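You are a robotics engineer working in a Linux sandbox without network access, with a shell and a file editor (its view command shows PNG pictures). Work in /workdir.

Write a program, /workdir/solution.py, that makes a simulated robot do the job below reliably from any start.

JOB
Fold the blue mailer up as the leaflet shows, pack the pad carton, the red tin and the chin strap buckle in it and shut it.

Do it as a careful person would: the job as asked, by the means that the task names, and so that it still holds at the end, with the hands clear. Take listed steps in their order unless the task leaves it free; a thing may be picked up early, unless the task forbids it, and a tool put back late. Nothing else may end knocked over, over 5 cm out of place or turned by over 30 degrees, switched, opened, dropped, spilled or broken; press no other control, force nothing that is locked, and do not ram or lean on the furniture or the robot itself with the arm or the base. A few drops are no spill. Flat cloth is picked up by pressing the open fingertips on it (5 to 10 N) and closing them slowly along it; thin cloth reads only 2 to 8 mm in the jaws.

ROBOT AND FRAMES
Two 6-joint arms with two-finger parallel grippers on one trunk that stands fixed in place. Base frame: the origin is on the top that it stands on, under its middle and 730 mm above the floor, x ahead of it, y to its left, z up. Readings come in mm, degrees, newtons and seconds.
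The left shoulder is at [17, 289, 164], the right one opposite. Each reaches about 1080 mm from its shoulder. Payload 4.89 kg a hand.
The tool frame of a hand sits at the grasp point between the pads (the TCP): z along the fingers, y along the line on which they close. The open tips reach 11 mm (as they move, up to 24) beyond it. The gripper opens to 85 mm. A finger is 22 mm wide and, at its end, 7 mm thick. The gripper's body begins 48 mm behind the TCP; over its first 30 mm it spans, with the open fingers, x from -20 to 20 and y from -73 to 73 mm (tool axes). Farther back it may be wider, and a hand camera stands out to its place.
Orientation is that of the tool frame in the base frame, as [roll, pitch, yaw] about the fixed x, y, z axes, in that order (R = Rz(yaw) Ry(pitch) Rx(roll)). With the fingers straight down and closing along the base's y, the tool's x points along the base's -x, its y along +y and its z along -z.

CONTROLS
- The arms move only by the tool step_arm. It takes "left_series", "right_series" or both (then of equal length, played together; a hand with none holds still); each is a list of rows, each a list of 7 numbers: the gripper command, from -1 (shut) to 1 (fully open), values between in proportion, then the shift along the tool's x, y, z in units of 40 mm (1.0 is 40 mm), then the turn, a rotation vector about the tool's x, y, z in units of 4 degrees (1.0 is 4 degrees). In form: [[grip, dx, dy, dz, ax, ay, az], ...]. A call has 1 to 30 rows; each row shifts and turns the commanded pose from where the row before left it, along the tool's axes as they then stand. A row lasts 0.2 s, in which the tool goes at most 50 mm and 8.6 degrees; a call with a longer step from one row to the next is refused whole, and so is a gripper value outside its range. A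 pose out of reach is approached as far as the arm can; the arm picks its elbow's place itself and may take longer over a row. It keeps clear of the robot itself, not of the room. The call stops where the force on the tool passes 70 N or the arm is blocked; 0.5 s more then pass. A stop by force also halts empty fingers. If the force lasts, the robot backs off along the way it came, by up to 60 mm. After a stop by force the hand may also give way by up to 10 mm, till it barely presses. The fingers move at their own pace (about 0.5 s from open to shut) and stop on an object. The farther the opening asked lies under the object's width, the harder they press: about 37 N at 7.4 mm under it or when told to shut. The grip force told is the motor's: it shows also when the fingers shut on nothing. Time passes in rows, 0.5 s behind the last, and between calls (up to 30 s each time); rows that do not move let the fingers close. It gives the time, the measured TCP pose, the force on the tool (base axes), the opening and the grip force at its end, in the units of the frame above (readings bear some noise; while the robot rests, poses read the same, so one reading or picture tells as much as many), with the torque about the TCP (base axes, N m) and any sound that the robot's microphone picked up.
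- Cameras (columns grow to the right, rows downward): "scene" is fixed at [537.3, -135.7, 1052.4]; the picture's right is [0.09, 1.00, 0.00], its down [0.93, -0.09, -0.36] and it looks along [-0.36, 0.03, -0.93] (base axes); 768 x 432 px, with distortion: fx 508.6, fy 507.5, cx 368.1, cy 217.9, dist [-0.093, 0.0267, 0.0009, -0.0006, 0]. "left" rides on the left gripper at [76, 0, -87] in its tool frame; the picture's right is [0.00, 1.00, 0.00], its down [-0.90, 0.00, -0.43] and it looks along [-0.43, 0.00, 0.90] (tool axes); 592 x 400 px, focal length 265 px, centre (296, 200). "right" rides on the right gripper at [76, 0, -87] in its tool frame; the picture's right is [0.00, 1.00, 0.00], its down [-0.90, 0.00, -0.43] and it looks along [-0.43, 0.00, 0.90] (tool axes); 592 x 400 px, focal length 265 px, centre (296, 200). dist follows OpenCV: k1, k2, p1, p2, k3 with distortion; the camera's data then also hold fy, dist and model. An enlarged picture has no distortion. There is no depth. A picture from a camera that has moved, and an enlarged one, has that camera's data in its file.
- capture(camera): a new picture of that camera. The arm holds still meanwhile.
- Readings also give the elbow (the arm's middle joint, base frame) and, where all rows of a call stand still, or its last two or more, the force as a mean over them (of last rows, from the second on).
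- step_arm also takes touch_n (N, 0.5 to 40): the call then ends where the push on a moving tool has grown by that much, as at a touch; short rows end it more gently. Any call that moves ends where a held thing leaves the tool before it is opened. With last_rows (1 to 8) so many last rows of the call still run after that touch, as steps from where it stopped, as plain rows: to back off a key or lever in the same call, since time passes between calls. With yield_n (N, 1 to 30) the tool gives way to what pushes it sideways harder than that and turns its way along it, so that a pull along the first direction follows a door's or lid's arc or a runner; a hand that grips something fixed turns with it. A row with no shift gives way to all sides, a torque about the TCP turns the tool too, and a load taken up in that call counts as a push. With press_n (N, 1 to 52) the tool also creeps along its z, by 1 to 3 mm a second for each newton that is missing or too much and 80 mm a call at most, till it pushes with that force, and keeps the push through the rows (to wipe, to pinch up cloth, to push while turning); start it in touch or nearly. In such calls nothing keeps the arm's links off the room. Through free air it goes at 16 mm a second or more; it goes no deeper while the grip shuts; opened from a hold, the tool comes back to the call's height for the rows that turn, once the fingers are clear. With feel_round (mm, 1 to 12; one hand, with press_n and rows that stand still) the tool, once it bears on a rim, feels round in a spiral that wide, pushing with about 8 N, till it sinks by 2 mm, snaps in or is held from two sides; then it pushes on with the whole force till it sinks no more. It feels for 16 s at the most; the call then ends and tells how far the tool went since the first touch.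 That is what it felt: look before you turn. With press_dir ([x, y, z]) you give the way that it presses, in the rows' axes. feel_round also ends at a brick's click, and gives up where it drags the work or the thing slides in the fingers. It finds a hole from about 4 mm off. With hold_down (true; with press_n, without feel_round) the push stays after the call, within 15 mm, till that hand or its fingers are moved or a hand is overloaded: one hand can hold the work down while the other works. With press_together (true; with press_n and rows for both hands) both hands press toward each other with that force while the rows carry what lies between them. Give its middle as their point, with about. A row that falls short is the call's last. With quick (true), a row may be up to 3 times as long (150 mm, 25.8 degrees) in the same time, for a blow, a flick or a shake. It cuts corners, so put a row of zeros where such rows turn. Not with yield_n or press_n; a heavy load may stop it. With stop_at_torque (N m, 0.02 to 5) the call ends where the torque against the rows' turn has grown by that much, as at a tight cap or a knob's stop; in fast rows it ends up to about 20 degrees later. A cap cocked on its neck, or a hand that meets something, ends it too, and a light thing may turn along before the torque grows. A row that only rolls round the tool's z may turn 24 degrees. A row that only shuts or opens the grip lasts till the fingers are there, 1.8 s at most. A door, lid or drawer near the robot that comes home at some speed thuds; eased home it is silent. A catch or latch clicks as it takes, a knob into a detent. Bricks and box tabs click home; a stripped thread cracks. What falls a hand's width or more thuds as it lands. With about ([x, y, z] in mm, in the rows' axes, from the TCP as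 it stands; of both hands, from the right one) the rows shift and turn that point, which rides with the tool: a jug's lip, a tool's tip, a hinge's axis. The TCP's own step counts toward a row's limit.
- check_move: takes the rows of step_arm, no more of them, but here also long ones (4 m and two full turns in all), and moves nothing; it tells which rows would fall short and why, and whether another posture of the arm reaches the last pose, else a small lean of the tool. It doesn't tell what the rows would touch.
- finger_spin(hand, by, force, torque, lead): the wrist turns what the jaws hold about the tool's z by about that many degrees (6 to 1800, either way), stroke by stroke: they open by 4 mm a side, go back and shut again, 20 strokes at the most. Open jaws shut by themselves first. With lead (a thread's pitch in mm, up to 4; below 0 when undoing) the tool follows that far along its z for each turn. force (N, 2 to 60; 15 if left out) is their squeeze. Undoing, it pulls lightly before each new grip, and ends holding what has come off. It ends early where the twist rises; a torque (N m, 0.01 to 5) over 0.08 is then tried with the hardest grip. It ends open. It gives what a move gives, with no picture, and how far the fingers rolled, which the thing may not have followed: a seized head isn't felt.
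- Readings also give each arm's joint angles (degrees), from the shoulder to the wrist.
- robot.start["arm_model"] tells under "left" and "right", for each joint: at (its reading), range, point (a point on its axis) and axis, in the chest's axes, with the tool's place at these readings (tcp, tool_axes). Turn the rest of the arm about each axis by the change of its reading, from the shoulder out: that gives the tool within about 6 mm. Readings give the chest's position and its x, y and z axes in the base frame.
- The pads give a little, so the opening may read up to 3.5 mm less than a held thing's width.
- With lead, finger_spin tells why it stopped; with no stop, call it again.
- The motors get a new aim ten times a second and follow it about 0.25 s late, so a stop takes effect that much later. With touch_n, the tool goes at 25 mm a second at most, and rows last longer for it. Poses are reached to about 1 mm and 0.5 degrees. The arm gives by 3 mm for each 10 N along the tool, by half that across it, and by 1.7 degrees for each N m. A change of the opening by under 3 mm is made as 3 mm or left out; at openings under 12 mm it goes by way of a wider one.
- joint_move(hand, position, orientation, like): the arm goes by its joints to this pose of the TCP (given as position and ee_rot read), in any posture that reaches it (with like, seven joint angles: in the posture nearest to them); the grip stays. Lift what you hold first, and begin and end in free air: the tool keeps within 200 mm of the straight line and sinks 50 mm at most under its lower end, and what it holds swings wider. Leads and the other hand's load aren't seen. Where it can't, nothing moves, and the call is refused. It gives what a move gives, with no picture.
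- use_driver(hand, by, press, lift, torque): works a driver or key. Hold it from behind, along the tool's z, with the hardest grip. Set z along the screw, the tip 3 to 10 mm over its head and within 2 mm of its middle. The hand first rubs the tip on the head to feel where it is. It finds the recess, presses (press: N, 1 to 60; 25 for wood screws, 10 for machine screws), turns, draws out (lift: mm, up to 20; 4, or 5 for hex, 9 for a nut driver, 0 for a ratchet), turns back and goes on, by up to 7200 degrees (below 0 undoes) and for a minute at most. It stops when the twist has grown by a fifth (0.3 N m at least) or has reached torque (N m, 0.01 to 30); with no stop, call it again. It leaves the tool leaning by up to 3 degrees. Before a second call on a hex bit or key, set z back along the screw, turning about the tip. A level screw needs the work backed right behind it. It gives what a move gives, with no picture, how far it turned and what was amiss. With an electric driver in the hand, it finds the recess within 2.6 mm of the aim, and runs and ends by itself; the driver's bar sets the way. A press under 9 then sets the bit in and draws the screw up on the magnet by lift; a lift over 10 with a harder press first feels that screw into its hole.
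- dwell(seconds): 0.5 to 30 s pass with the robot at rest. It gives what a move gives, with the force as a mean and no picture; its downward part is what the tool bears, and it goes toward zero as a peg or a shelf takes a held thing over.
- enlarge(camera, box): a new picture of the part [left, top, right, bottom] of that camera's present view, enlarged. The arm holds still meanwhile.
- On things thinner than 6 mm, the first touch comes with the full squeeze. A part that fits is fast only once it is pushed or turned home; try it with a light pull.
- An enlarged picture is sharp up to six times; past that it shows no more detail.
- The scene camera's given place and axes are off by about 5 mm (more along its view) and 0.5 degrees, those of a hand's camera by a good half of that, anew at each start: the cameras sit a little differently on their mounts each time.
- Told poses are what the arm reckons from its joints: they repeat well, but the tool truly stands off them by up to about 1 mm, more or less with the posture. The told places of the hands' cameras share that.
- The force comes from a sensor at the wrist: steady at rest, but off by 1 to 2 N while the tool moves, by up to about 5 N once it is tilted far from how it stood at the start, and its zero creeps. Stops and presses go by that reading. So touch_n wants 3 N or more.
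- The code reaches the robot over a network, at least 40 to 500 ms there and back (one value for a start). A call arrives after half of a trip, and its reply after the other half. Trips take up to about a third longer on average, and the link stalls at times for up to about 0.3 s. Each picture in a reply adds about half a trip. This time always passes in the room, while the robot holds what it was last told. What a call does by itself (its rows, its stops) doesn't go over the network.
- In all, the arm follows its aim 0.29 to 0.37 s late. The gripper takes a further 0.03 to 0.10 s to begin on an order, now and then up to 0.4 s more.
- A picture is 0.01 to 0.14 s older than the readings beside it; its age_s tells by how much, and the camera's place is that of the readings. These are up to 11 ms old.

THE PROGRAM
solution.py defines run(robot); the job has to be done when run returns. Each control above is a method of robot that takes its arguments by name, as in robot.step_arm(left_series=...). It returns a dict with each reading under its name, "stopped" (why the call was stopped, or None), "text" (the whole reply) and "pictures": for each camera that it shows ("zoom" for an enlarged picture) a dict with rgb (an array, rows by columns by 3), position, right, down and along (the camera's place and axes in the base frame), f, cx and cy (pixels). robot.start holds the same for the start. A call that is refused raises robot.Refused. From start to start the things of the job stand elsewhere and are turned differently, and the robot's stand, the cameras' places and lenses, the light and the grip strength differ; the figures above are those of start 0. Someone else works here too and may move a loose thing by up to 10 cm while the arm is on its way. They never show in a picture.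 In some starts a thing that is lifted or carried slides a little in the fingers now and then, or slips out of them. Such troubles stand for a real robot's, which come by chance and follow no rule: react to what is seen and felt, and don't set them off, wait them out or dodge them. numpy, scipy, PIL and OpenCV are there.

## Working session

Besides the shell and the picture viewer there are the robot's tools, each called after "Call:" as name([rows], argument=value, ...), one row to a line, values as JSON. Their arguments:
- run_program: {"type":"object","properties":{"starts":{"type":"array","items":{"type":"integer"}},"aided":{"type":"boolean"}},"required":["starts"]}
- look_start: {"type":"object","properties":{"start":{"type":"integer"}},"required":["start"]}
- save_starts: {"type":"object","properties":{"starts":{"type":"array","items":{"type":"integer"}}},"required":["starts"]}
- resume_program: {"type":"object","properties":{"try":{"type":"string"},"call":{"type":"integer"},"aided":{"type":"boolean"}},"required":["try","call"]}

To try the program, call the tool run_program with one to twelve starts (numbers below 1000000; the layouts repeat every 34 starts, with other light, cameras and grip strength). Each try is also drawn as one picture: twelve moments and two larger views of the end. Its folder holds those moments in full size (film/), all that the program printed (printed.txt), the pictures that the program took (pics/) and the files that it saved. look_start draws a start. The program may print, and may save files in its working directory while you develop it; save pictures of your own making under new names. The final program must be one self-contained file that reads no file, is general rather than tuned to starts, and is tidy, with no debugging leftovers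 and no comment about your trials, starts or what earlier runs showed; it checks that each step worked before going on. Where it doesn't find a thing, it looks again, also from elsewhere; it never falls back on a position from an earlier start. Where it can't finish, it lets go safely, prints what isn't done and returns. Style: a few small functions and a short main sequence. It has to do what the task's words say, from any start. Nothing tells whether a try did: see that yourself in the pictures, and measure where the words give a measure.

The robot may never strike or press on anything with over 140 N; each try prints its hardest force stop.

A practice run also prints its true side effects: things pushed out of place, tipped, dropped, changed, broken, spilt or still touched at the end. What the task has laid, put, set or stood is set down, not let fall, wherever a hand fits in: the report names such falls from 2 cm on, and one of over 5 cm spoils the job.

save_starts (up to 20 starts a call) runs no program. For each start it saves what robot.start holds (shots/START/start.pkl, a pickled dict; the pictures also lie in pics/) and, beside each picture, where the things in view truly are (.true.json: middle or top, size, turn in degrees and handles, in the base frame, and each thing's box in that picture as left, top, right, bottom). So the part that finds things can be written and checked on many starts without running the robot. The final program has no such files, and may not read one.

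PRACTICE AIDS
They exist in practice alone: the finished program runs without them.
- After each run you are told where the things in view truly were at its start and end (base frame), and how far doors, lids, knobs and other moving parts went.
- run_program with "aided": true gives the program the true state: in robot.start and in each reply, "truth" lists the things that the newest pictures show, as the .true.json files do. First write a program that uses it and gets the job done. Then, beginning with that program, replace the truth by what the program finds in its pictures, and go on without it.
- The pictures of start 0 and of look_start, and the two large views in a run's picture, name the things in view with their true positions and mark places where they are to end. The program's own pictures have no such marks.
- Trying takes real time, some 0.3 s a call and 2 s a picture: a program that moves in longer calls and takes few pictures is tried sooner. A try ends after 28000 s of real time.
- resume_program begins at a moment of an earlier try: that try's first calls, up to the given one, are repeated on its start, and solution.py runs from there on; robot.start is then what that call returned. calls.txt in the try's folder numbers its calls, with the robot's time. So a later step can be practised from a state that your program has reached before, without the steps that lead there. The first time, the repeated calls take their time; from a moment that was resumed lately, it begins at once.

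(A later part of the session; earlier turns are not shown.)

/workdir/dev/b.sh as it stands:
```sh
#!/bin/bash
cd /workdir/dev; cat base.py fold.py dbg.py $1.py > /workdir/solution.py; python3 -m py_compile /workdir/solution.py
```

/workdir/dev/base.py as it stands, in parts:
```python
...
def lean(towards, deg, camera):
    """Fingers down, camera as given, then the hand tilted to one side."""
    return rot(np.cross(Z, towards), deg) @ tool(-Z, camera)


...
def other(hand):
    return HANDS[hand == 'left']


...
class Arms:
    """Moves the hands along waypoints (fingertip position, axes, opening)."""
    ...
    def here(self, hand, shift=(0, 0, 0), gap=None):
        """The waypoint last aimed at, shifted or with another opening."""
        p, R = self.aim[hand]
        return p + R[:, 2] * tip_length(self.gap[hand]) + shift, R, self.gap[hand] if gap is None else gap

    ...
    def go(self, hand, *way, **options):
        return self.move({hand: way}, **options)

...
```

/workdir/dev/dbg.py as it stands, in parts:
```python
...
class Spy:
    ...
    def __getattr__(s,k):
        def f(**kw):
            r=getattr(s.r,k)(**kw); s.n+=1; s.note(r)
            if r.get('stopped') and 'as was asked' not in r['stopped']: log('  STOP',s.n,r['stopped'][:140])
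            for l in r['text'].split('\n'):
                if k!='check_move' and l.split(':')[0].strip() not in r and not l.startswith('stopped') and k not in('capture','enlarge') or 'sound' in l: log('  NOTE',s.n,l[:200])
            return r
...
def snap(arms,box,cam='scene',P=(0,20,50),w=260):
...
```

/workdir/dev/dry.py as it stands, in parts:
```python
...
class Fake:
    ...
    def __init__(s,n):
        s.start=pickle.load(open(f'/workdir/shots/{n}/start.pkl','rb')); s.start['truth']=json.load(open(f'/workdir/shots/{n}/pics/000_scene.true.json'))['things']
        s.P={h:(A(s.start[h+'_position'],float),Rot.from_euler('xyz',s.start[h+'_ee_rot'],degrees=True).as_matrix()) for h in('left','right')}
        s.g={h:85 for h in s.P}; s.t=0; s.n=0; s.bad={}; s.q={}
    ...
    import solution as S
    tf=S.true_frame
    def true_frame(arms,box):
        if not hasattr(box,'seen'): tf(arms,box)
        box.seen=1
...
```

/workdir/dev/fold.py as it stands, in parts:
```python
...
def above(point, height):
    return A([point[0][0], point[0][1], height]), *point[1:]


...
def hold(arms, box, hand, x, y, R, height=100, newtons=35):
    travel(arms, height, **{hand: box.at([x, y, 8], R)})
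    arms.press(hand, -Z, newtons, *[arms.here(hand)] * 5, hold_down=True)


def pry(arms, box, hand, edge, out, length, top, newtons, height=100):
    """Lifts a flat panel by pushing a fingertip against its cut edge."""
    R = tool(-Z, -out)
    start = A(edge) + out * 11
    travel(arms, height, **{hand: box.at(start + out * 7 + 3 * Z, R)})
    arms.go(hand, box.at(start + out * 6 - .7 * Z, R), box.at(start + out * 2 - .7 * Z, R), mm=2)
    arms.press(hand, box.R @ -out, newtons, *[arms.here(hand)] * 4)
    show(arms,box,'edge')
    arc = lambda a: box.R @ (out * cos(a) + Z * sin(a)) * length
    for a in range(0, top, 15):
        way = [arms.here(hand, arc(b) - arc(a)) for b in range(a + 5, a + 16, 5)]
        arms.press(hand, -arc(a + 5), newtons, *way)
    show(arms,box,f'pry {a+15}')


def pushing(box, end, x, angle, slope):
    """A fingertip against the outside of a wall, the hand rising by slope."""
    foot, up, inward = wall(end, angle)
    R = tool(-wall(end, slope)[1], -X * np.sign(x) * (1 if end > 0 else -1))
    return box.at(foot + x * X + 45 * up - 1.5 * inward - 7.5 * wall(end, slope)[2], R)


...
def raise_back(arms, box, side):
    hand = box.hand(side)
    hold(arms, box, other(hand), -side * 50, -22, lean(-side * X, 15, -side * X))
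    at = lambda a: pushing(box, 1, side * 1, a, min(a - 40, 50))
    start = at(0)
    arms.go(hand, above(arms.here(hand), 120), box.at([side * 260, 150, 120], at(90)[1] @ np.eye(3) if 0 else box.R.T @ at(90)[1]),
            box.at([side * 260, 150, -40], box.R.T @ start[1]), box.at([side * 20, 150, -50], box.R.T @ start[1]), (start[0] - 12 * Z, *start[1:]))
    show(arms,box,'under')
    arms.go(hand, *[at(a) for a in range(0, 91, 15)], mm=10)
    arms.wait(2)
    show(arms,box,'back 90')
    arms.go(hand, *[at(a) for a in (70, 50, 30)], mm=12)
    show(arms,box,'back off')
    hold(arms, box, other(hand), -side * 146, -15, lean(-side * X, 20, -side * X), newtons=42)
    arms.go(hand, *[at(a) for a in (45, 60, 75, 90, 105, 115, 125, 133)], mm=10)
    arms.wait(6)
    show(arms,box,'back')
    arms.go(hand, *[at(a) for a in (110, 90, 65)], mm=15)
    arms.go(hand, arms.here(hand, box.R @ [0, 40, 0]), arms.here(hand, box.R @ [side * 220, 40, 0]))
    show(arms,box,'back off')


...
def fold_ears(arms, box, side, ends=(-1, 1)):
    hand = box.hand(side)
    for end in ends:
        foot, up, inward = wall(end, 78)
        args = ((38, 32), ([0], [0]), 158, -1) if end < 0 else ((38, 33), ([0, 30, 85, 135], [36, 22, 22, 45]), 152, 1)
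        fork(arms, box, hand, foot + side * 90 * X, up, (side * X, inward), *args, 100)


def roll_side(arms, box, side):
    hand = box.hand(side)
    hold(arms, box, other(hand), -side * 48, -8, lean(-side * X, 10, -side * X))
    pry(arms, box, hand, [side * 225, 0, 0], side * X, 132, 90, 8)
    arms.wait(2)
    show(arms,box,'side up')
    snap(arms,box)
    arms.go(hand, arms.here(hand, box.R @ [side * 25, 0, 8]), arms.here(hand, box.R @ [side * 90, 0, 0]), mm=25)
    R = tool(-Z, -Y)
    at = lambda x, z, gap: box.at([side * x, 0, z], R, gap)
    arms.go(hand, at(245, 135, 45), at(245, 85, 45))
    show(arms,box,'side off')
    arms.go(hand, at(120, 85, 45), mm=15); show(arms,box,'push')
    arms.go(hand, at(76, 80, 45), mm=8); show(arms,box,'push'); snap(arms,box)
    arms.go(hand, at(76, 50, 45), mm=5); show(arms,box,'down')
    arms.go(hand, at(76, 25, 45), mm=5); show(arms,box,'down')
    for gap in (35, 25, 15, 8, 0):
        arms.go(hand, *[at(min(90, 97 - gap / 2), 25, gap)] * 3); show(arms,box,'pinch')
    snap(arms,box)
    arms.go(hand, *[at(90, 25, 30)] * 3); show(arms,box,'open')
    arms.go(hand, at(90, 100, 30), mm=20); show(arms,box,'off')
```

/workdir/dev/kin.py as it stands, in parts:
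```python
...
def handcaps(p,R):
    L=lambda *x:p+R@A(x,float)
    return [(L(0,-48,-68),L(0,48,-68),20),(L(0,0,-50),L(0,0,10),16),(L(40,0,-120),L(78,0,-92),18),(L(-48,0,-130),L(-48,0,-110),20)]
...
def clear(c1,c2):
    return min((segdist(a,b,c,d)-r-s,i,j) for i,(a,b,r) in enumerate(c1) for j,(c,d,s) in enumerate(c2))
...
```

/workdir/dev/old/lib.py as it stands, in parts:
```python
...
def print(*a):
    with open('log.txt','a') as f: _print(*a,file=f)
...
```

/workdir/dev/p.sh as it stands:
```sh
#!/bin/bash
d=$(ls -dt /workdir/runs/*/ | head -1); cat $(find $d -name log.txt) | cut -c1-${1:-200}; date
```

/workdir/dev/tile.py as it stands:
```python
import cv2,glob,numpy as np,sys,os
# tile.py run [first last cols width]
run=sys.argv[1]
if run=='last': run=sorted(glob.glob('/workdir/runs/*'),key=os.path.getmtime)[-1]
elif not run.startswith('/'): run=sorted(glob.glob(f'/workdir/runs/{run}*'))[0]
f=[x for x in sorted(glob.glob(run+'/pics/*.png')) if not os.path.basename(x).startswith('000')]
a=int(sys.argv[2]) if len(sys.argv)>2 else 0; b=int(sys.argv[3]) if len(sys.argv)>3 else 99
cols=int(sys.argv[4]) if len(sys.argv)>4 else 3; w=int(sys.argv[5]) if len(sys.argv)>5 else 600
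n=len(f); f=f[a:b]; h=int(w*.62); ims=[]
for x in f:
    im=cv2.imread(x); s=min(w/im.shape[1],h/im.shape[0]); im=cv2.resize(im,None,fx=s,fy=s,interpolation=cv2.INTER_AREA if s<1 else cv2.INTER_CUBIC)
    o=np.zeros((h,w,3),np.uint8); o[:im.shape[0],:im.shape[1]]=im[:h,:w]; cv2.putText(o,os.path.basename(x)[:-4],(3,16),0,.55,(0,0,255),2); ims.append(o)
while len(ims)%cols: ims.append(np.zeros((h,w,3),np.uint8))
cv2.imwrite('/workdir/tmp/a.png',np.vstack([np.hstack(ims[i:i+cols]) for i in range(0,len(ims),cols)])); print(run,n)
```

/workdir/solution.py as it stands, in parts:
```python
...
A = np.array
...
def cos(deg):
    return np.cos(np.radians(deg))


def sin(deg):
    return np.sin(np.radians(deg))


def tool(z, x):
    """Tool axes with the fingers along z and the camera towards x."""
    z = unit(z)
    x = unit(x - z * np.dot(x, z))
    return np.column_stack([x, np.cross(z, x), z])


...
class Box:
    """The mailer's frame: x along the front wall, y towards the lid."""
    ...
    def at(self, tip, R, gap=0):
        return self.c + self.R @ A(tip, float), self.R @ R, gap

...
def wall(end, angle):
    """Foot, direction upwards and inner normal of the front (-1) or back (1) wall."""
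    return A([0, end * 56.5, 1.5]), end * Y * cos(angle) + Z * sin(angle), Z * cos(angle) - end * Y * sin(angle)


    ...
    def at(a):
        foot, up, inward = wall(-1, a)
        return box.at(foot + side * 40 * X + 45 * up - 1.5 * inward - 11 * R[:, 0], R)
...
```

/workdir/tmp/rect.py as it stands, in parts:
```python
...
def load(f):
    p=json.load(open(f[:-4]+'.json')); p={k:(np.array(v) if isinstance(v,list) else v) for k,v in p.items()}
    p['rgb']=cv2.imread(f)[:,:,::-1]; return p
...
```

Call:
resume_program(try="014_start0", call=49, aided=true)

```text
start 0: the program crashed; ended at 150 s after 6 calls; force stops 0; side effects: spares box right back ear is still touched; spares box left inner is still touched; picture: runs/016_start0/film.png
truly, at the start (base frame, mm): blue mailer middle [175.0, -87.0, 2.0], turned 60.0 degrees; pad carton middle [214.0, -429.0, 9.0], turned 128.0 degrees; blue mailer inside top [171.0, -85.0, 3.0], turned 60.0 degrees; red tin middle [255.0, 253.0, 9.0], turned 139.0 degrees; chin strap buckle middle [161.0, 295.0, 8.0], turned -29.0 degrees; vice screw bar middle [380.0, 428.0, 216.0], turned to -0.0 degrees (shut 0.0, open 200.0); blue mailer right inner wall middle [272.0, 81.0, 2.0], turned to 0.0 degrees (shut 90.0, open 0.0); blue mailer right front ear middle [307.0, -31.0, 2.0], turned to -0.0 degrees (shut 90.0, open 0.0); blue mailer right wall top middle [255.0, 51.0, 2.0], turned to 0.0 degrees (shut 90.0, open 0.0); vice jaw middle [380.0, 502.0, 240.0], slid to -0.0 (shut 0.0, open 80.0); blue mailer right outer wall middle [237.0, 21.0, 2.0], turned to -0.0 degrees (shut 90.0, open 0.0)
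truly, at the end (base frame, mm): blue mailer middle [263.0, -2.0, 2.0], turned -92.0 degrees; pad carton middle [214.0, -429.0, 9.0], turned 128.0 degrees; blue mailer inside top [267.0, -2.0, 3.0], turned -92.0 degrees; red tin middle [255.0, 253.0, 9.0], turned 139.0 degrees; blue mailer left inner wall middle [270.0, 192.0, 1.0], turned to 0.8 degrees (shut 90.0, open 0.0); blue mailer right back ear middle [313.0, -74.0, 35.0], turned to 142.7 degrees (shut 90.0, open 0.0); blue mailer left wall top middle [269.0, 158.0, 1.0], turned to -0.8 degrees (shut 90.0, open 0.0); blue mailer back wall middle [330.0, -4.0, 31.0], turned to 70.4 degrees (shut 90.0, open 0.0); blue mailer left outer wall middle [268.0, 123.0, 2.0], turned to -0.0 degrees (shut 90.0, open 0.0); blue mailer lid middle [359.0, -5.0, 113.0], turned to -0.2 degrees (shut 90.0, open 0.0); blue mailer right front ear middle [220.0, -91.0, 37.0], turned to 86.6 degrees (shut 90.0, open 0.0); blue mailer right lid wing middle [355.0, -111.0, 113.0], turned to 0.9 degrees (shut 90.0, open 0.0); blue mailer left back ear middle [334.0, 111.0, 30.0], turned to 0.2 degrees (shut 90.0, open 0.0); blue mailer right outer wall middle [258.0, -127.0, 2.0], turned to 0.6 degrees (shut 90.0, open 0.0); blue mailer front wall middle [199.0, 1.0, 32.0], turned to 75.6 degrees (shut 90.0, open 0.0); blue mailer right wall top middle [257.0, -161.0, 2.0], turned to 0.0 degrees (shut 90.0, open 0.0)
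truly, parts that move: vice screw bar turns from 0 (shut) to 200 (open) degrees: -0 at the start, -0 to -0 on the way, -0 at the end; blue mailer right inner wall turns from 90 (shut) to 0 (open) degrees: 0 at the start, 0 to 0 on the way, -0 at the end; blue mailer right front ear turns from 90 (shut) to 0 (open) degrees: -0 at the start, -2.4 to 154.4 on the way, 86.6 at the end; blue mailer right wall top turns from 90 (shut) to 0 (open) degrees: 0 at the start, 0 to 0 on the way, 0 at the end; vice jaw slides from 0 (shut) to 80 (open) mm: -0 at the start, -0 to -0 on the way, -0 at the end; blue mailer right outer wall turns from 90 (shut) to 0 (open) degrees: -0 at the start, -0 to 1.3 on the way, 0.6 at the end; blue mailer back wall turns from 90 (shut) to 0 (open) degrees: -0 at the start, -0.3 to 132.4 on the way, 70.4 at the end; blue mailer right back ear turns from 90 (shut) to 0 (open) degrees: 0 at the start, 0 to 142.7 on the way, 142.7 at the end
Traceback (most recent call last):
  File "solution.py", line 353, in run
    fold_ears(arms,box,1,(1,)); snap(arms,box)
    ~~~~~~~~~^^^^^^^^^^^^^^^^^
  File "solution.py", line 278, in fold_ears
    fork(arms, box, hand, foot + side * 90 * X, up, (side * X, inward), *args, 100)
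    ~~~~^^^^^^^^^^^^^^^^^^^^^^^^^^^^^^^^^^^^^^^^^^^^^^^^^^^^^^^^^^^^^^^^^^^^^^^^^^^
  File "solution.py", line 264, in fork
    arms.go(hand, *[at(a, 5) for a in np.linspace(0, top, 22)[1:]])
    ~~~~~~~^^^^^^^^^^^^^^^^^^^^^^^^^^^^^^^^^^^^^^^^^^^^^^^^^^^^^^^^
  File "solution.py", line 126, in go
    return self.move({hand: way}, **options)
           ~~~~~~~~~^^^^^^^^^^^^^^^^^^^^^^^^
  File "solution.py", line 118, in move
    raise Failed('a pose is out of reach')
<run_path>.Failed: a pose is out of reach
```

```bash
cd /workdir; dev/p.sh 260; python3 dev/tile.py last 0 9 3 640
```

```text
#4 forked t=140 l[-194.9 -1.1 2.1] F[-2.1 -6.9 35.1] g0.0 r[127.9 63.3 33.0] F[-2.3 1.2 -2.6] g6.0 | M[263.0 -2.0 2.0] -92.0 tilt 0 lI=1 lT=-1 rBE=2 rFE=87 rO=1
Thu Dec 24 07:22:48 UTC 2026Traceback (most recent call last):
  File "/workdir/dev/tile.py", line 14, in <module>
    cv2.imwrite('/workdir/tmp/a.png',np.vstack([np.hstack(ims[i:i+cols]) for i in range(0,len(ims),cols)])); print(run,n)
                                     ~~~~~~~~~^^^^^^^^^^^^^^^^^^^^^^^^^^^^^^^^^^^^^^^^^^^^^^^^^^^^^^^^^^^^
    return _nx.concatenate(arrs, 0, dtype=dtype, casting=casting)
           ~~~~~~~~~~~~~~~^^^^^^^^^^^^^^^^^^^^^^^^^^^^^^^^^^^^^^^
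ValueError: need at least one array to concatenate
```

```bash
cd /workdir; python3 - <<'EOF'
s=open('dev/dbg.py').read()
s=s.replace("or 'sound' in l:","or 'sound' in l or 'out of reach' in l:")
open('dev/dbg.py','w').write(s)
EOF
cat > tmp/k.py <<'EOF'
import sys; sys.path[:0]=['/workdir','/workdir/dev']
from solution import *; from kin import *
foot, up, inward = wall(1, 78)
box=Box((263.5,-2),-92)
pl=A([269.1,192.9,26.3]); Rl=Rotation.from_euler('xyz',[179.8,.1,89.7],degrees=True).as_matrix()
cl=ik('left',pl,Rl)[1]+handcaps(pl,Rl)
for angle in (120,130,140,145,152):
    slant=np.interp(angle,[0, 30, 85, 135], [36, 22, 22, 45])
    out = X * cos(angle) + inward * sin(angle)
    axis = up * cos(slant) + out * sin(slant)
    t,R,g=box.at(foot+90*X + 38 * out + 33 * up, tool(-axis, out), 5)
    p=t-R[:,2]*24; q,cp=ik('right',p,R); c=cp+handcaps(p,R)
    print(angle,q,clear(c,cl),clear(c[2:],POLE))
EOF
python3 tmp/k.py; ls runs/016_start0/film
```

```text
120 [ 54.9  10.9 128.9 135.7 118.   85.9] (np.float64(107.25378752056145), 7, 7) (np.float64(92.79245421846406), 4, 1)
130 [ 57.   15.5 122.4 125.  121.9  99.8] (np.float64(66.84721856649728), 7, 7) (np.float64(85.76553497785108), 4, 1)
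140 [ 57.   19.8 115.6 113.8 122.3 111.6] (np.float64(26.31510082983752), 7, 7) (np.float64(102.30625991532946), 4, 1)
145 [ 56.2  21.5 112.5 109.1 121.1 116.3] (np.float64(8.696960999077007), 7, 7) (np.float64(118.02044766023482), 4, 1)
152 [ 55.   24.  108.3 102.9 119.3 122.5] (np.float64(-10.703559134701948), 7, 7) (np.float64(111.88883962159636), 1, 1)
00_0s.png
01_11s.png
02_22s.png
03_36s.png
04_47s.png
05_59s.png
06_75s.png
07_86s.png
08_102s.png
09_120s.png
10_137s.png
11_150s.png
```

View /workdir/runs/016_start0/film.png

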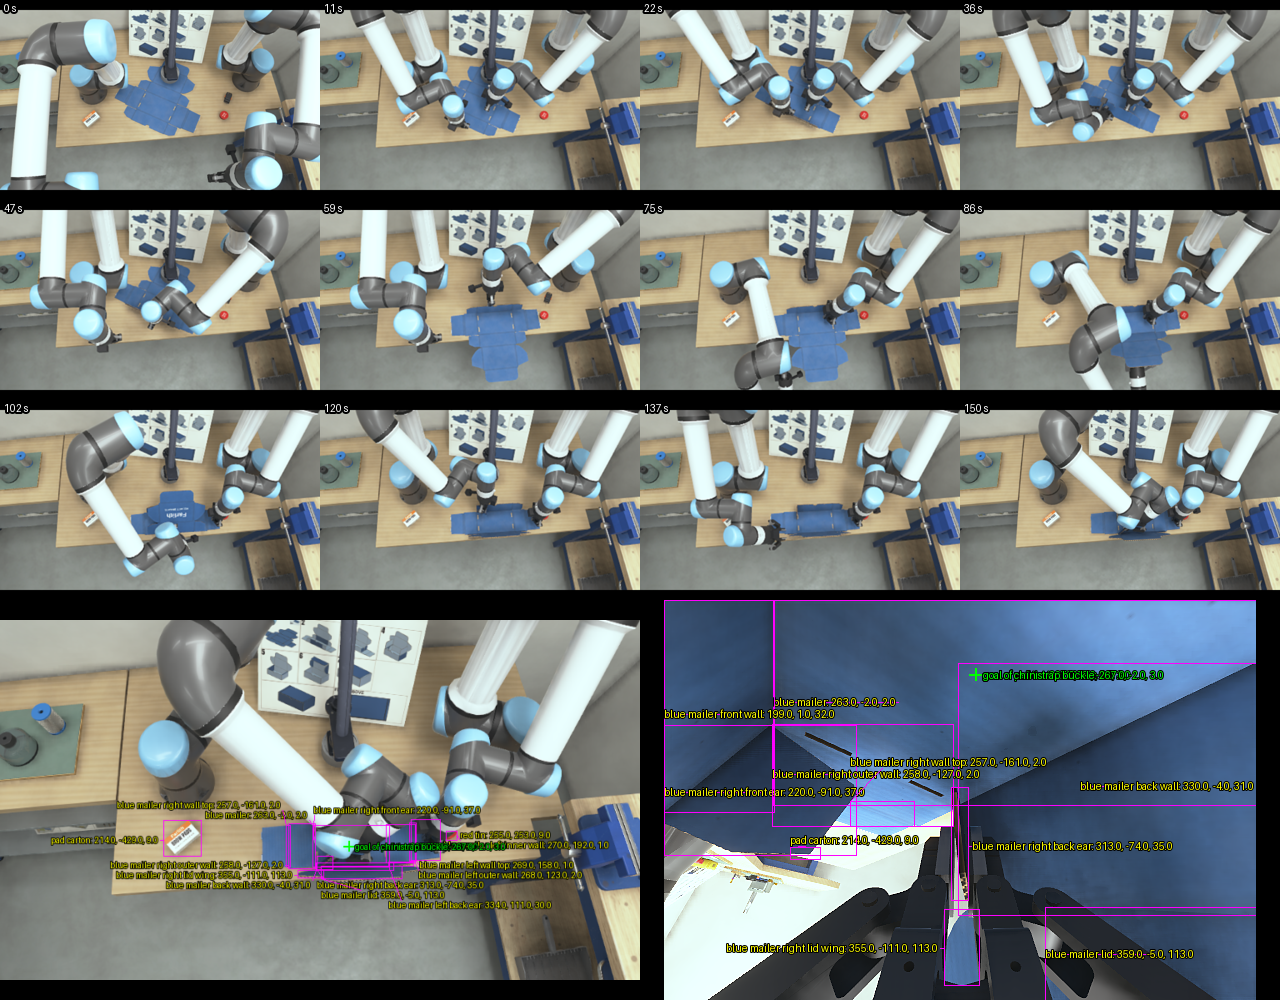

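```bash
cd /workdir; python3 - <<'EOF'
s=open('dev/fold.py').read()
s=s.replace("hold(arms, box, other(hand), -side * 146, -15, lean(-side * X, 20, -side * X), newtons=42)","hold_side(arms, box, -side)")
s=s.replace("pushing(box, 1, side * 1, a,","pushing(box, 1, side, a,").replace("box.at(foot + x * X + 45","box.at(foot - x * 35 * X + 45")
s=s.replace("def pry(","""def hold_side(arms, box, side):
    hold(arms, box, box.hand(side), side * 190, 0, lean(side * X + 1.5 * Y, 20, side * X), newtons=45)


def stand_off(arms, box, side):
    hand = box.hand(side)
    arms.go(hand, above(arms.here(hand), 110), box.at([side * 220, 0, 130], tool(-Z, side * X)))


def pry(""")
s=s.replace("lean(-side * X, 10, -side * X))\n    pry","lean(-side * X, 15, -side * X))\n    pry")
open('dev/fold.py','w').write(s)
EOF
cat > dev/e7.py <<'EOF'
def run(robot):
    robot=Spy(robot); arms=Arms(robot); box=Box((263.5,-2),-92)
    hold_side(arms,box,-1)
    fold_ears(arms,box,1,(1,))
    stand_off(arms,box,-1); hold_side(arms,box,1); true_frame(arms,box)
    fold_ears(arms,box,-1)
    stand_off(arms,box,-1); snap(arms,box); true_frame(arms,box)
    roll_side(arms,box,-1)
    snap(arms,box,'left');snap(arms,box,'right')
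EOF
dev/b.sh e7; sed -i 's/^    tf=S.true_frame/    tf=S.true_frame if not os.environ.get("NOTF") else (lambda a,b:0)/' dev/dry.py; NOTF=1 python3 dev/dry.py 0
```

```text
start 0 t 161 calls 68
```

Call:
resume_program(try="014_start0", call=49, aided=true)

```text
start 0: the program ran to its end; ended at 296 s after 69 calls; force stops 0; side effects: spares box is still touched; picture: runs/017_start0/film.png
truly, at the start (base frame, mm): blue mailer middle [175.0, -87.0, 2.0], turned 60.0 degrees; pad carton middle [214.0, -429.0, 9.0], turned 128.0 degrees; blue mailer inside top [171.0, -85.0, 3.0], turned 60.0 degrees; red tin middle [255.0, 253.0, 9.0], turned 139.0 degrees; chin strap buckle middle [161.0, 295.0, 8.0], turned -29.0 degrees; vice screw bar middle [380.0, 428.0, 216.0], turned to -0.0 degrees (shut 0.0, open 200.0); blue mailer right inner wall middle [272.0, 81.0, 2.0], turned to 0.0 degrees (shut 90.0, open 0.0); blue mailer right front ear middle [307.0, -31.0, 2.0], turned to -0.0 degrees (shut 90.0, open 0.0); blue mailer right wall top middle [255.0, 51.0, 2.0], turned to 0.0 degrees (shut 90.0, open 0.0); vice jaw middle [380.0, 502.0, 240.0], slid to -0.0 (shut 0.0, open 80.0); blue mailer right outer wall middle [237.0, 21.0, 2.0], turned to -0.0 degrees (shut 90.0, open 0.0)
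truly, at the end (base frame, mm): blue mailer middle [241.0, -9.0, 2.0], turned -86.0 degrees; pad carton middle [214.0, -429.0, 9.0], turned 128.0 degrees; blue mailer inside top [245.0, -9.0, 3.0], turned -86.0 degrees; red tin middle [255.0, 253.0, 9.0], turned 139.0 degrees; chin strap buckle middle [161.0, 295.0, 8.0], turned -29.0 degrees; blue mailer right front ear middle [206.0, -104.0, 37.0], turned to 86.6 degrees (shut 90.0, open 0.0); blue mailer right back ear middle [301.0, -98.0, 41.0], turned to 83.9 degrees (shut 90.0, open 0.0); blue mailer right outer wall middle [250.0, -134.0, 2.0], turned to 0.1 degrees (shut 90.0, open 0.0); blue mailer front wall middle [176.0, -14.0, 31.0], turned to 73.7 degrees (shut 90.0, open 0.0); blue mailer left front ear middle [193.0, 79.0, 37.0], turned to 86.4 degrees (shut 90.0, open 0.0); blue mailer back wall middle [315.0, -4.0, 27.0], turned to 54.5 degrees (shut 90.0, open 0.0); blue mailer right wall top middle [252.0, -169.0, 2.0], turned to -0.1 degrees (shut 90.0, open 0.0); blue mailer left back ear middle [307.0, 111.0, 26.0], turned to -1.4 degrees (shut 90.0, open 0.0); blue mailer left outer wall middle [232.0, 115.0, 2.0], turned to 0.1 degrees (shut 90.0, open 0.0); blue mailer left lid wing middle [358.0, 104.0, 98.0], turned to 0.3 degrees (shut 90.0, open 0.0); blue mailer left wall top middle [229.0, 150.0, 2.0], turned to -0.7 degrees (shut 90.0, open 0.0)
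truly, parts that move: vice screw bar turns from 0 (shut) to 200 (open) degrees: -0 at the start, -0 to -0 on the way, -0 at the end; blue mailer right inner wall turns from 90 (shut) to 0 (open) degrees: 0 at the start, 0 to 1.1 on the way, 0 at the end; blue mailer right front ear turns from 90 (shut) to 0 (open) degrees: -0 at the start, -0 to 86.6 on the way, 86.6 at the end; blue mailer right wall top turns from 90 (shut) to 0 (open) degrees: 0 at the start, -0.9 to 0.4 on the way, -0.1 at the end; vice jaw slides from 0 (shut) to 80 (open) mm: -0 at the start, -0 to -0 on the way, -0 at the end; blue mailer right outer wall turns from 90 (shut) to 0 (open) degrees: -0 at the start, -1.8 to 1.5 on the way, 0.1 at the end; blue mailer left inner wall turns from 90 (shut) to 0 (open) degrees: 0.8 at the start, 0.6 to 4.1 on the way, 0.6 at the end; blue mailer left wall top turns from 90 (shut) to 0 (open) degrees: -0.8 at the start, -0.8 to 2.6 on the way, -0.7 at the end
```

```bash
cd /workdir; dev/p.sh 260; python3 dev/tile.py last 0 9 3 640
```

```text
#7 forked t=146 l[-190.8 -0.4 3.9] F[-0.4 -10.6 46.3] g0.0 r[127.4 63.0 32.7] F[-2.3 1.8 -1.8] g6.0 | M[263.0 -2.0 2.0] -92.0 tilt 0 lI=1 lT=-1 rBE=3 rFE=87 rO=1
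#10 fork top t=161 l[-190.8 -0.3 4.0] F[0.1 -7.2 45.6] g0.0 r[55.2 46.0 37.5] F[-1.5 -3.2 -0.6] g3.6 | M[263.0 -1.0 6.0] -92.0 tilt 2 B=74 lI=4 lO=-9 lT=3 lid=-13 rBE=152 rFE=87 rO=2 rW=1
#12 fork off t=168 l[-191.0 0.1 4.0] F[-0.2 -6.9 45.0] g0.0 r[95.3 17.1 91.0] F[-0.5 0.1 -1.2] g20.1 | M[262.0 -2.0 2.0] -93.0 tilt 0 lI=1 lT=-1 lid=-1 rBE=84 rFE=87 rW=1
#20 forked t=187 l[-127.9 -63.7 19.6] F[-0.6 -1.1 -0.7] g6.0 r[190.4 4.8 4.3] F[0.7 -7.8 45.7] g0.0 | M[262.0 -1.0 2.0] -93.0 tilt 0 F=76 lFE=-1 lI=1 lT=-1 rBE=84 rFE=87
#23 fork top t=203 l[-56.6 -47.5 25.1] F[-8.4 3.7 4.6] g11.7 r[190.5 4.9 4.3] F[1.2 -7.1 45.5] g0.0 | M[262.0 -2.0 2.0] -93.0 tilt 0 B=65 F=66 lFE=147 lT=-1 rBE=84 rFE=87 rI=1 rT=-1
  STOP 24 stopped in row 8 (left hand): the held thing left the tool; the commanded pose is now the measured one
#25 fork off t=208 l[-91.2 -35.7 89.8] F[0.1 -1.0 -1.2] g20.1 r[190.4 5.1 4.3] F[1.1 -7.0 45.2] g0.0 | M[262.0 -2.0 2.0] -93.0 tilt 0 F=74 lFE=86 lT=-1 rBE=84 rFE=87 rI=1 rO=-1
  STOP 26 stopped in row 16 (left hand): the arm was blocked; the commanded pose is now the measured one
  STOP 27 stopped in row 5 (left hand): the arm was blocked (forearm on something outside); the commanded pose is now the measured one
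  STOP 28 stopped in row 4 (left hand): the arm was blocked (forearm on something outside); the commanded pose is now the measured one
  STOP 29 stopped in row 3 (left hand): the arm was blocked (forearm on something outside); the commanded pose is now the measured one
#29 forked t=220 l[-123.6 72.0 61.8] F[0.2 -0.5 -0.4] g6.0 r[190.5 6.0 6.2] F[0.3 0.6 -1.6] g0.0 | M[259.0 -2.0 2.0] -92.0 tilt 0 lBE=-1 lFE=86 lI=1 lO=1 lT=-1 rBE=84 rFE=87 rO=-1
#32 fork top t=235 l[-55.7 45.3 37.8] F[-0.6 -1.1 -0.2] g6.0 r[190.5 5.9 6.2] F[0.3 0.3 -1.6] g0.0 | M[240.0 -10.0 2.0] -86.0 tilt 0 B=52 lBE=-2 lFE=86 rBE=84 rFE=87
#34 fork off t=241 l[-95.9 17.2 91.7] F[-1.2 -1.2 -0.8] g20.1 r[190.6 6.0 6.2] F[0.7 0.6 -1.6] g0.0 | M[240.0 -10.0 2.0] -86.0 tilt 0 lBE=-2 lFE=86 lT=-1 rBE=84 rFE=87
#37 snap M[240.0 -10.0 2.0] -86.0 tilt 0 lBE=-2 lT=-1 rBE=84 rFE=87 rW=1
#44 edge t=261 l[-233.6 -1.2 4.9] F[-0.8 -0.9 -0.7] g0.0 r[47.5 -6.8 4.9] F[1.9 -5.1 34.8] g0.0 | M[240.0 -10.0 2.0] -86.0 tilt 0 B=54 F=74 lBE=-2 lT=-1 rBE=84 rFE=87
#50 pry 90 t=269 l[-81.1 0.8 115.2] F[-0.8 -0.7 -0.7] g0.0 r[47.3 -6.4 5.0] F[1.5 -4.4 35.1] g0.0 | M[240.0 -10.0 2.0] -86.0 tilt 0 B=54 F=74 lBE=-2 lFE=86 rBE=84 rFE=87
#51 side up t=272 l[-81.3 0.8 115.2] F[-0.8 -0.9 -0.8] g0.0 r[47.3 -6.4 5.0] F[1.9 -4.0 34.6] g0.0 | M[240.0 -10.0 2.0] -86.0 tilt 0 B=54 F=74 lBE=-2 lFE=86 rBE=84 rFE=87
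#52 snap M[240.0 -10.0 2.0] -86.0 tilt 0 B=54 F=74 lBE=-2 lFE=86 rBE=84 rFE=87
#54 side off t=277 l[-245.6 -1.5 85.1] F[-0.3 -0.6 0.0] g45.6 r[47.3 -6.3 5.0] F[1.7 -3.3 34.6] g0.0 | M[240.0 -10.0 2.0] -86.0 tilt 0 B=54 F=74 lFE=86 lT=-1 rBE=84 rFE=87 rW=1
#55 push t=280 l[-120.4 -0.7 85.0] F[-0.7 -1.2 -0.5] g45.6 r[47.2 -6.2 5.0] F[1.6 -3.9 34.5] g0.0 | M[241.0 -10.0 2.0] -86.0 tilt 0 B=54 F=74 lBE=-2 lFE=86 lT=-1 rBE=84 rFE=87
#56 push t=282 l[-76.1 -0.4 80.1] F[-1.3 -0.2 -0.3] g45.6 r[47.2 -6.2 5.0] F[1.5 -3.2 34.6] g0.0 | M[241.0 -10.0 2.0] -86.0 tilt 0 B=54 F=74 lBE=-1 lFE=86 lT=-1 rBE=84 rFE=87
#57 snap M[241.0 -10.0 2.0] -86.0 tilt 0 B=54 F=74 lBE=-1 lFE=86 lT=-1 rBE=84 rFE=87
#58 down t=284 l[-76.0 -0.4 50.3] F[-0.7 -0.8 0.7] g45.6 r[47.2 -6.1 5.0] F[1.3 -3.2 34.5] g0.0 | M[241.0 -10.0 2.0] -86.0 tilt 0 B=54 F=74 lBE=-1 lFE=86 lT=-1 rBE=84 rFE=87
#59 down t=286 l[-76.2 -0.6 25.3] F[-1.1 -0.8 0.3] g45.6 r[47.2 -6.0 5.0] F[1.6 -3.1 34.4] g0.0 | M[241.0 -10.0 2.0] -86.0 tilt 0 B=54 F=74 lBE=-1 lFE=86 lT=-1 rBE=84 rFE=87
#60 pinch t=287 l[-79.5 -1.1 25.1] F[-0.4 -0.8 -0.9] g35.7 r[47.2 -6.0 5.0] F[1.0 -3.2 34.4] g0.0 | M[241.0 -10.0 2.0] -86.0 tilt 0 B=54 F=74 lBE=-1 lFE=86 lT=-1 rBE=84 rFE=87
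#61 pinch t=288 l[-84.5 -0.2 25.3] F[-0.9 -0.1 -0.8] g24.3 r[47.2 -6.0 5.0] F[1.3 -3.3 34.4] g0.0 | M[241.0 -10.0 2.0] -86.0 tilt 0 B=54 F=74 lBE=-1 lFE=86 lT=-1 rBE=84 rFE=87
#62 pinch t=290 l[-89.7 -0.5 24.9] F[0.2 -0.7 -0.1] g14.4 r[47.2 -5.9 5.0] F[1.5 -2.9 34.6] g0.0 | M[241.0 -9.0 2.0] -86.0 tilt 0 B=54 F=74 lBE=-1 lFE=86 lT=-1 rBE=84 rFE=87
#63 pinch t=291 l[-90.5 -0.4 25.3] F[0.4 -0.7 0.2] g7.2 r[47.2 -5.9 5.0] F[1.1 -2.6 34.2] g0.0 | M[241.0 -9.0 2.0] -86.0 tilt 0 B=54 F=74 lBE=-1 lFE=88 lT=-1 rBE=84 rFE=87
#64 pinch t=293 l[-90.4 -0.3 25.5] F[0.7 -0.4 0.3] g2.7 r[47.1 -5.9 5.0] F[0.9 -2.7 34.3] g0.0 | M[241.0 -9.0 2.0] -86.0 tilt 0 B=54 F=74 lBE=-1 lFE=90 lT=-1 rBE=84 rFE=87
#65 snap M[241.0 -9.0 2.0] -86.0 tilt 0 B=54 F=74 lBE=-1 lFE=90 lT=-1 rBE=84 rFE=87
#66 open t=294 l[-90.4 -0.3 26.2] F[0.6 -0.5 0.1] g30.0 r[47.1 -5.9 5.0] F[1.0 -2.6 33.9] g0.0 | M[241.0 -9.0 2.0] -86.0 tilt 0 B=54 F=74 lBE=-1 lFE=86 lT=-1 rBE=84 rFE=87
#67 off t=296 l[-90.8 -1.0 100.7] F[-0.6 -0.7 -0.3] g30.0 r[47.1 -5.8 5.0] F[1.2 -2.8 34.5] g0.0 | M[241.0 -9.0 2.0] -86.0 tilt 0 B=54 F=74 lBE=-1 lFE=86 lT=-1 rBE=84 rFE=87
#68 snap M[241.0 -9.0 2.0] -86.0 tilt 0 B=54 F=74 lBE=-1 lFE=86 lT=-1 rBE=84 rFE=87
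#69 snap M[241.0 -9.0 2.0] -86.0 tilt 0 B=54 F=74 lBE=-1 lFE=86 lT=-1 rBE=84 rFE=87
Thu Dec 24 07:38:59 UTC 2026
/workdir/runs/017_start0 7
```

```bash
cd /workdir; python3 - <<'EOF'
import json,cv2,numpy as np
ims=[]
for n in range(34):
    T={t['name']:t for t in json.load(open(f'shots/{n}/pics/000_scene.true.json'))['things']}
    if 'vice screw bar' in T:
        b=T['vice screw bar']['box']; print(n,T['vice screw bar']['centre'],T.get('vice jaw',{}).get('centre'),b,end=' | ')
        if b[2]<700 and len(ims)<4:
            im=cv2.imread(f'shots/{n}/pics/000_scene.png'); im=cv2.copyMakeBorder(im,200,200,200,200,0)
            x,y=(b[0]+b[2])//2+200,(b[1]+b[3])//2+200; c=cv2.resize(im[y-120:y+120,x-120:x+120],None,fx=2,fy=2,interpolation=cv2.INTER_CUBIC); cv2.putText(c,str(n),(5,20),0,.7,(0,0,255),2); ims.append(c)
f=cv2.imread('runs/017_start0/film.png'); print(f.shape)
cv2.imwrite('tmp/a.png',np.hstack(ims))
EOF
ls runs/017_start0/film
```

```text
0 [380.0, 428.0, 216.0] [380.0, 502.0, 240.0] [667, 232, 698, 282] | 1 [380.0, 528.0, 216.0] [380.0, 602.0, 240.0] [559, 50, 628, 114] | 2 [430.0, 478.0, 216.0] [430.0, 553.0, 240.0] [600, 420, 614, 447] | 3 [380.0, 528.0, 216.0] [380.0, 602.0, 240.0] [608, 261, 631, 351] | 4 [430.0, 478.0, 216.0] [430.0, 552.0, 240.0] [652, 273, 690, 386] | 6 [380.0, 528.0, 216.0] [380.0, 602.0, 240.0] [602, 134, 654, 201] | 8 [430.0, 478.0, 216.0] [430.0, 552.0, 240.0] [346, 402, 453, 454] | 00_130s.png
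01_138s.png
02_156s.png
03_166s.png
04_175s.png
05_198s.png
06_213s.png
07_239s.png
08_244s.png
09_258s.png
10_287s.png
11_296s.pngTraceback (most recent call last):
  File "<stdin>", line 6, in <module>
KeyError: 'box'
```

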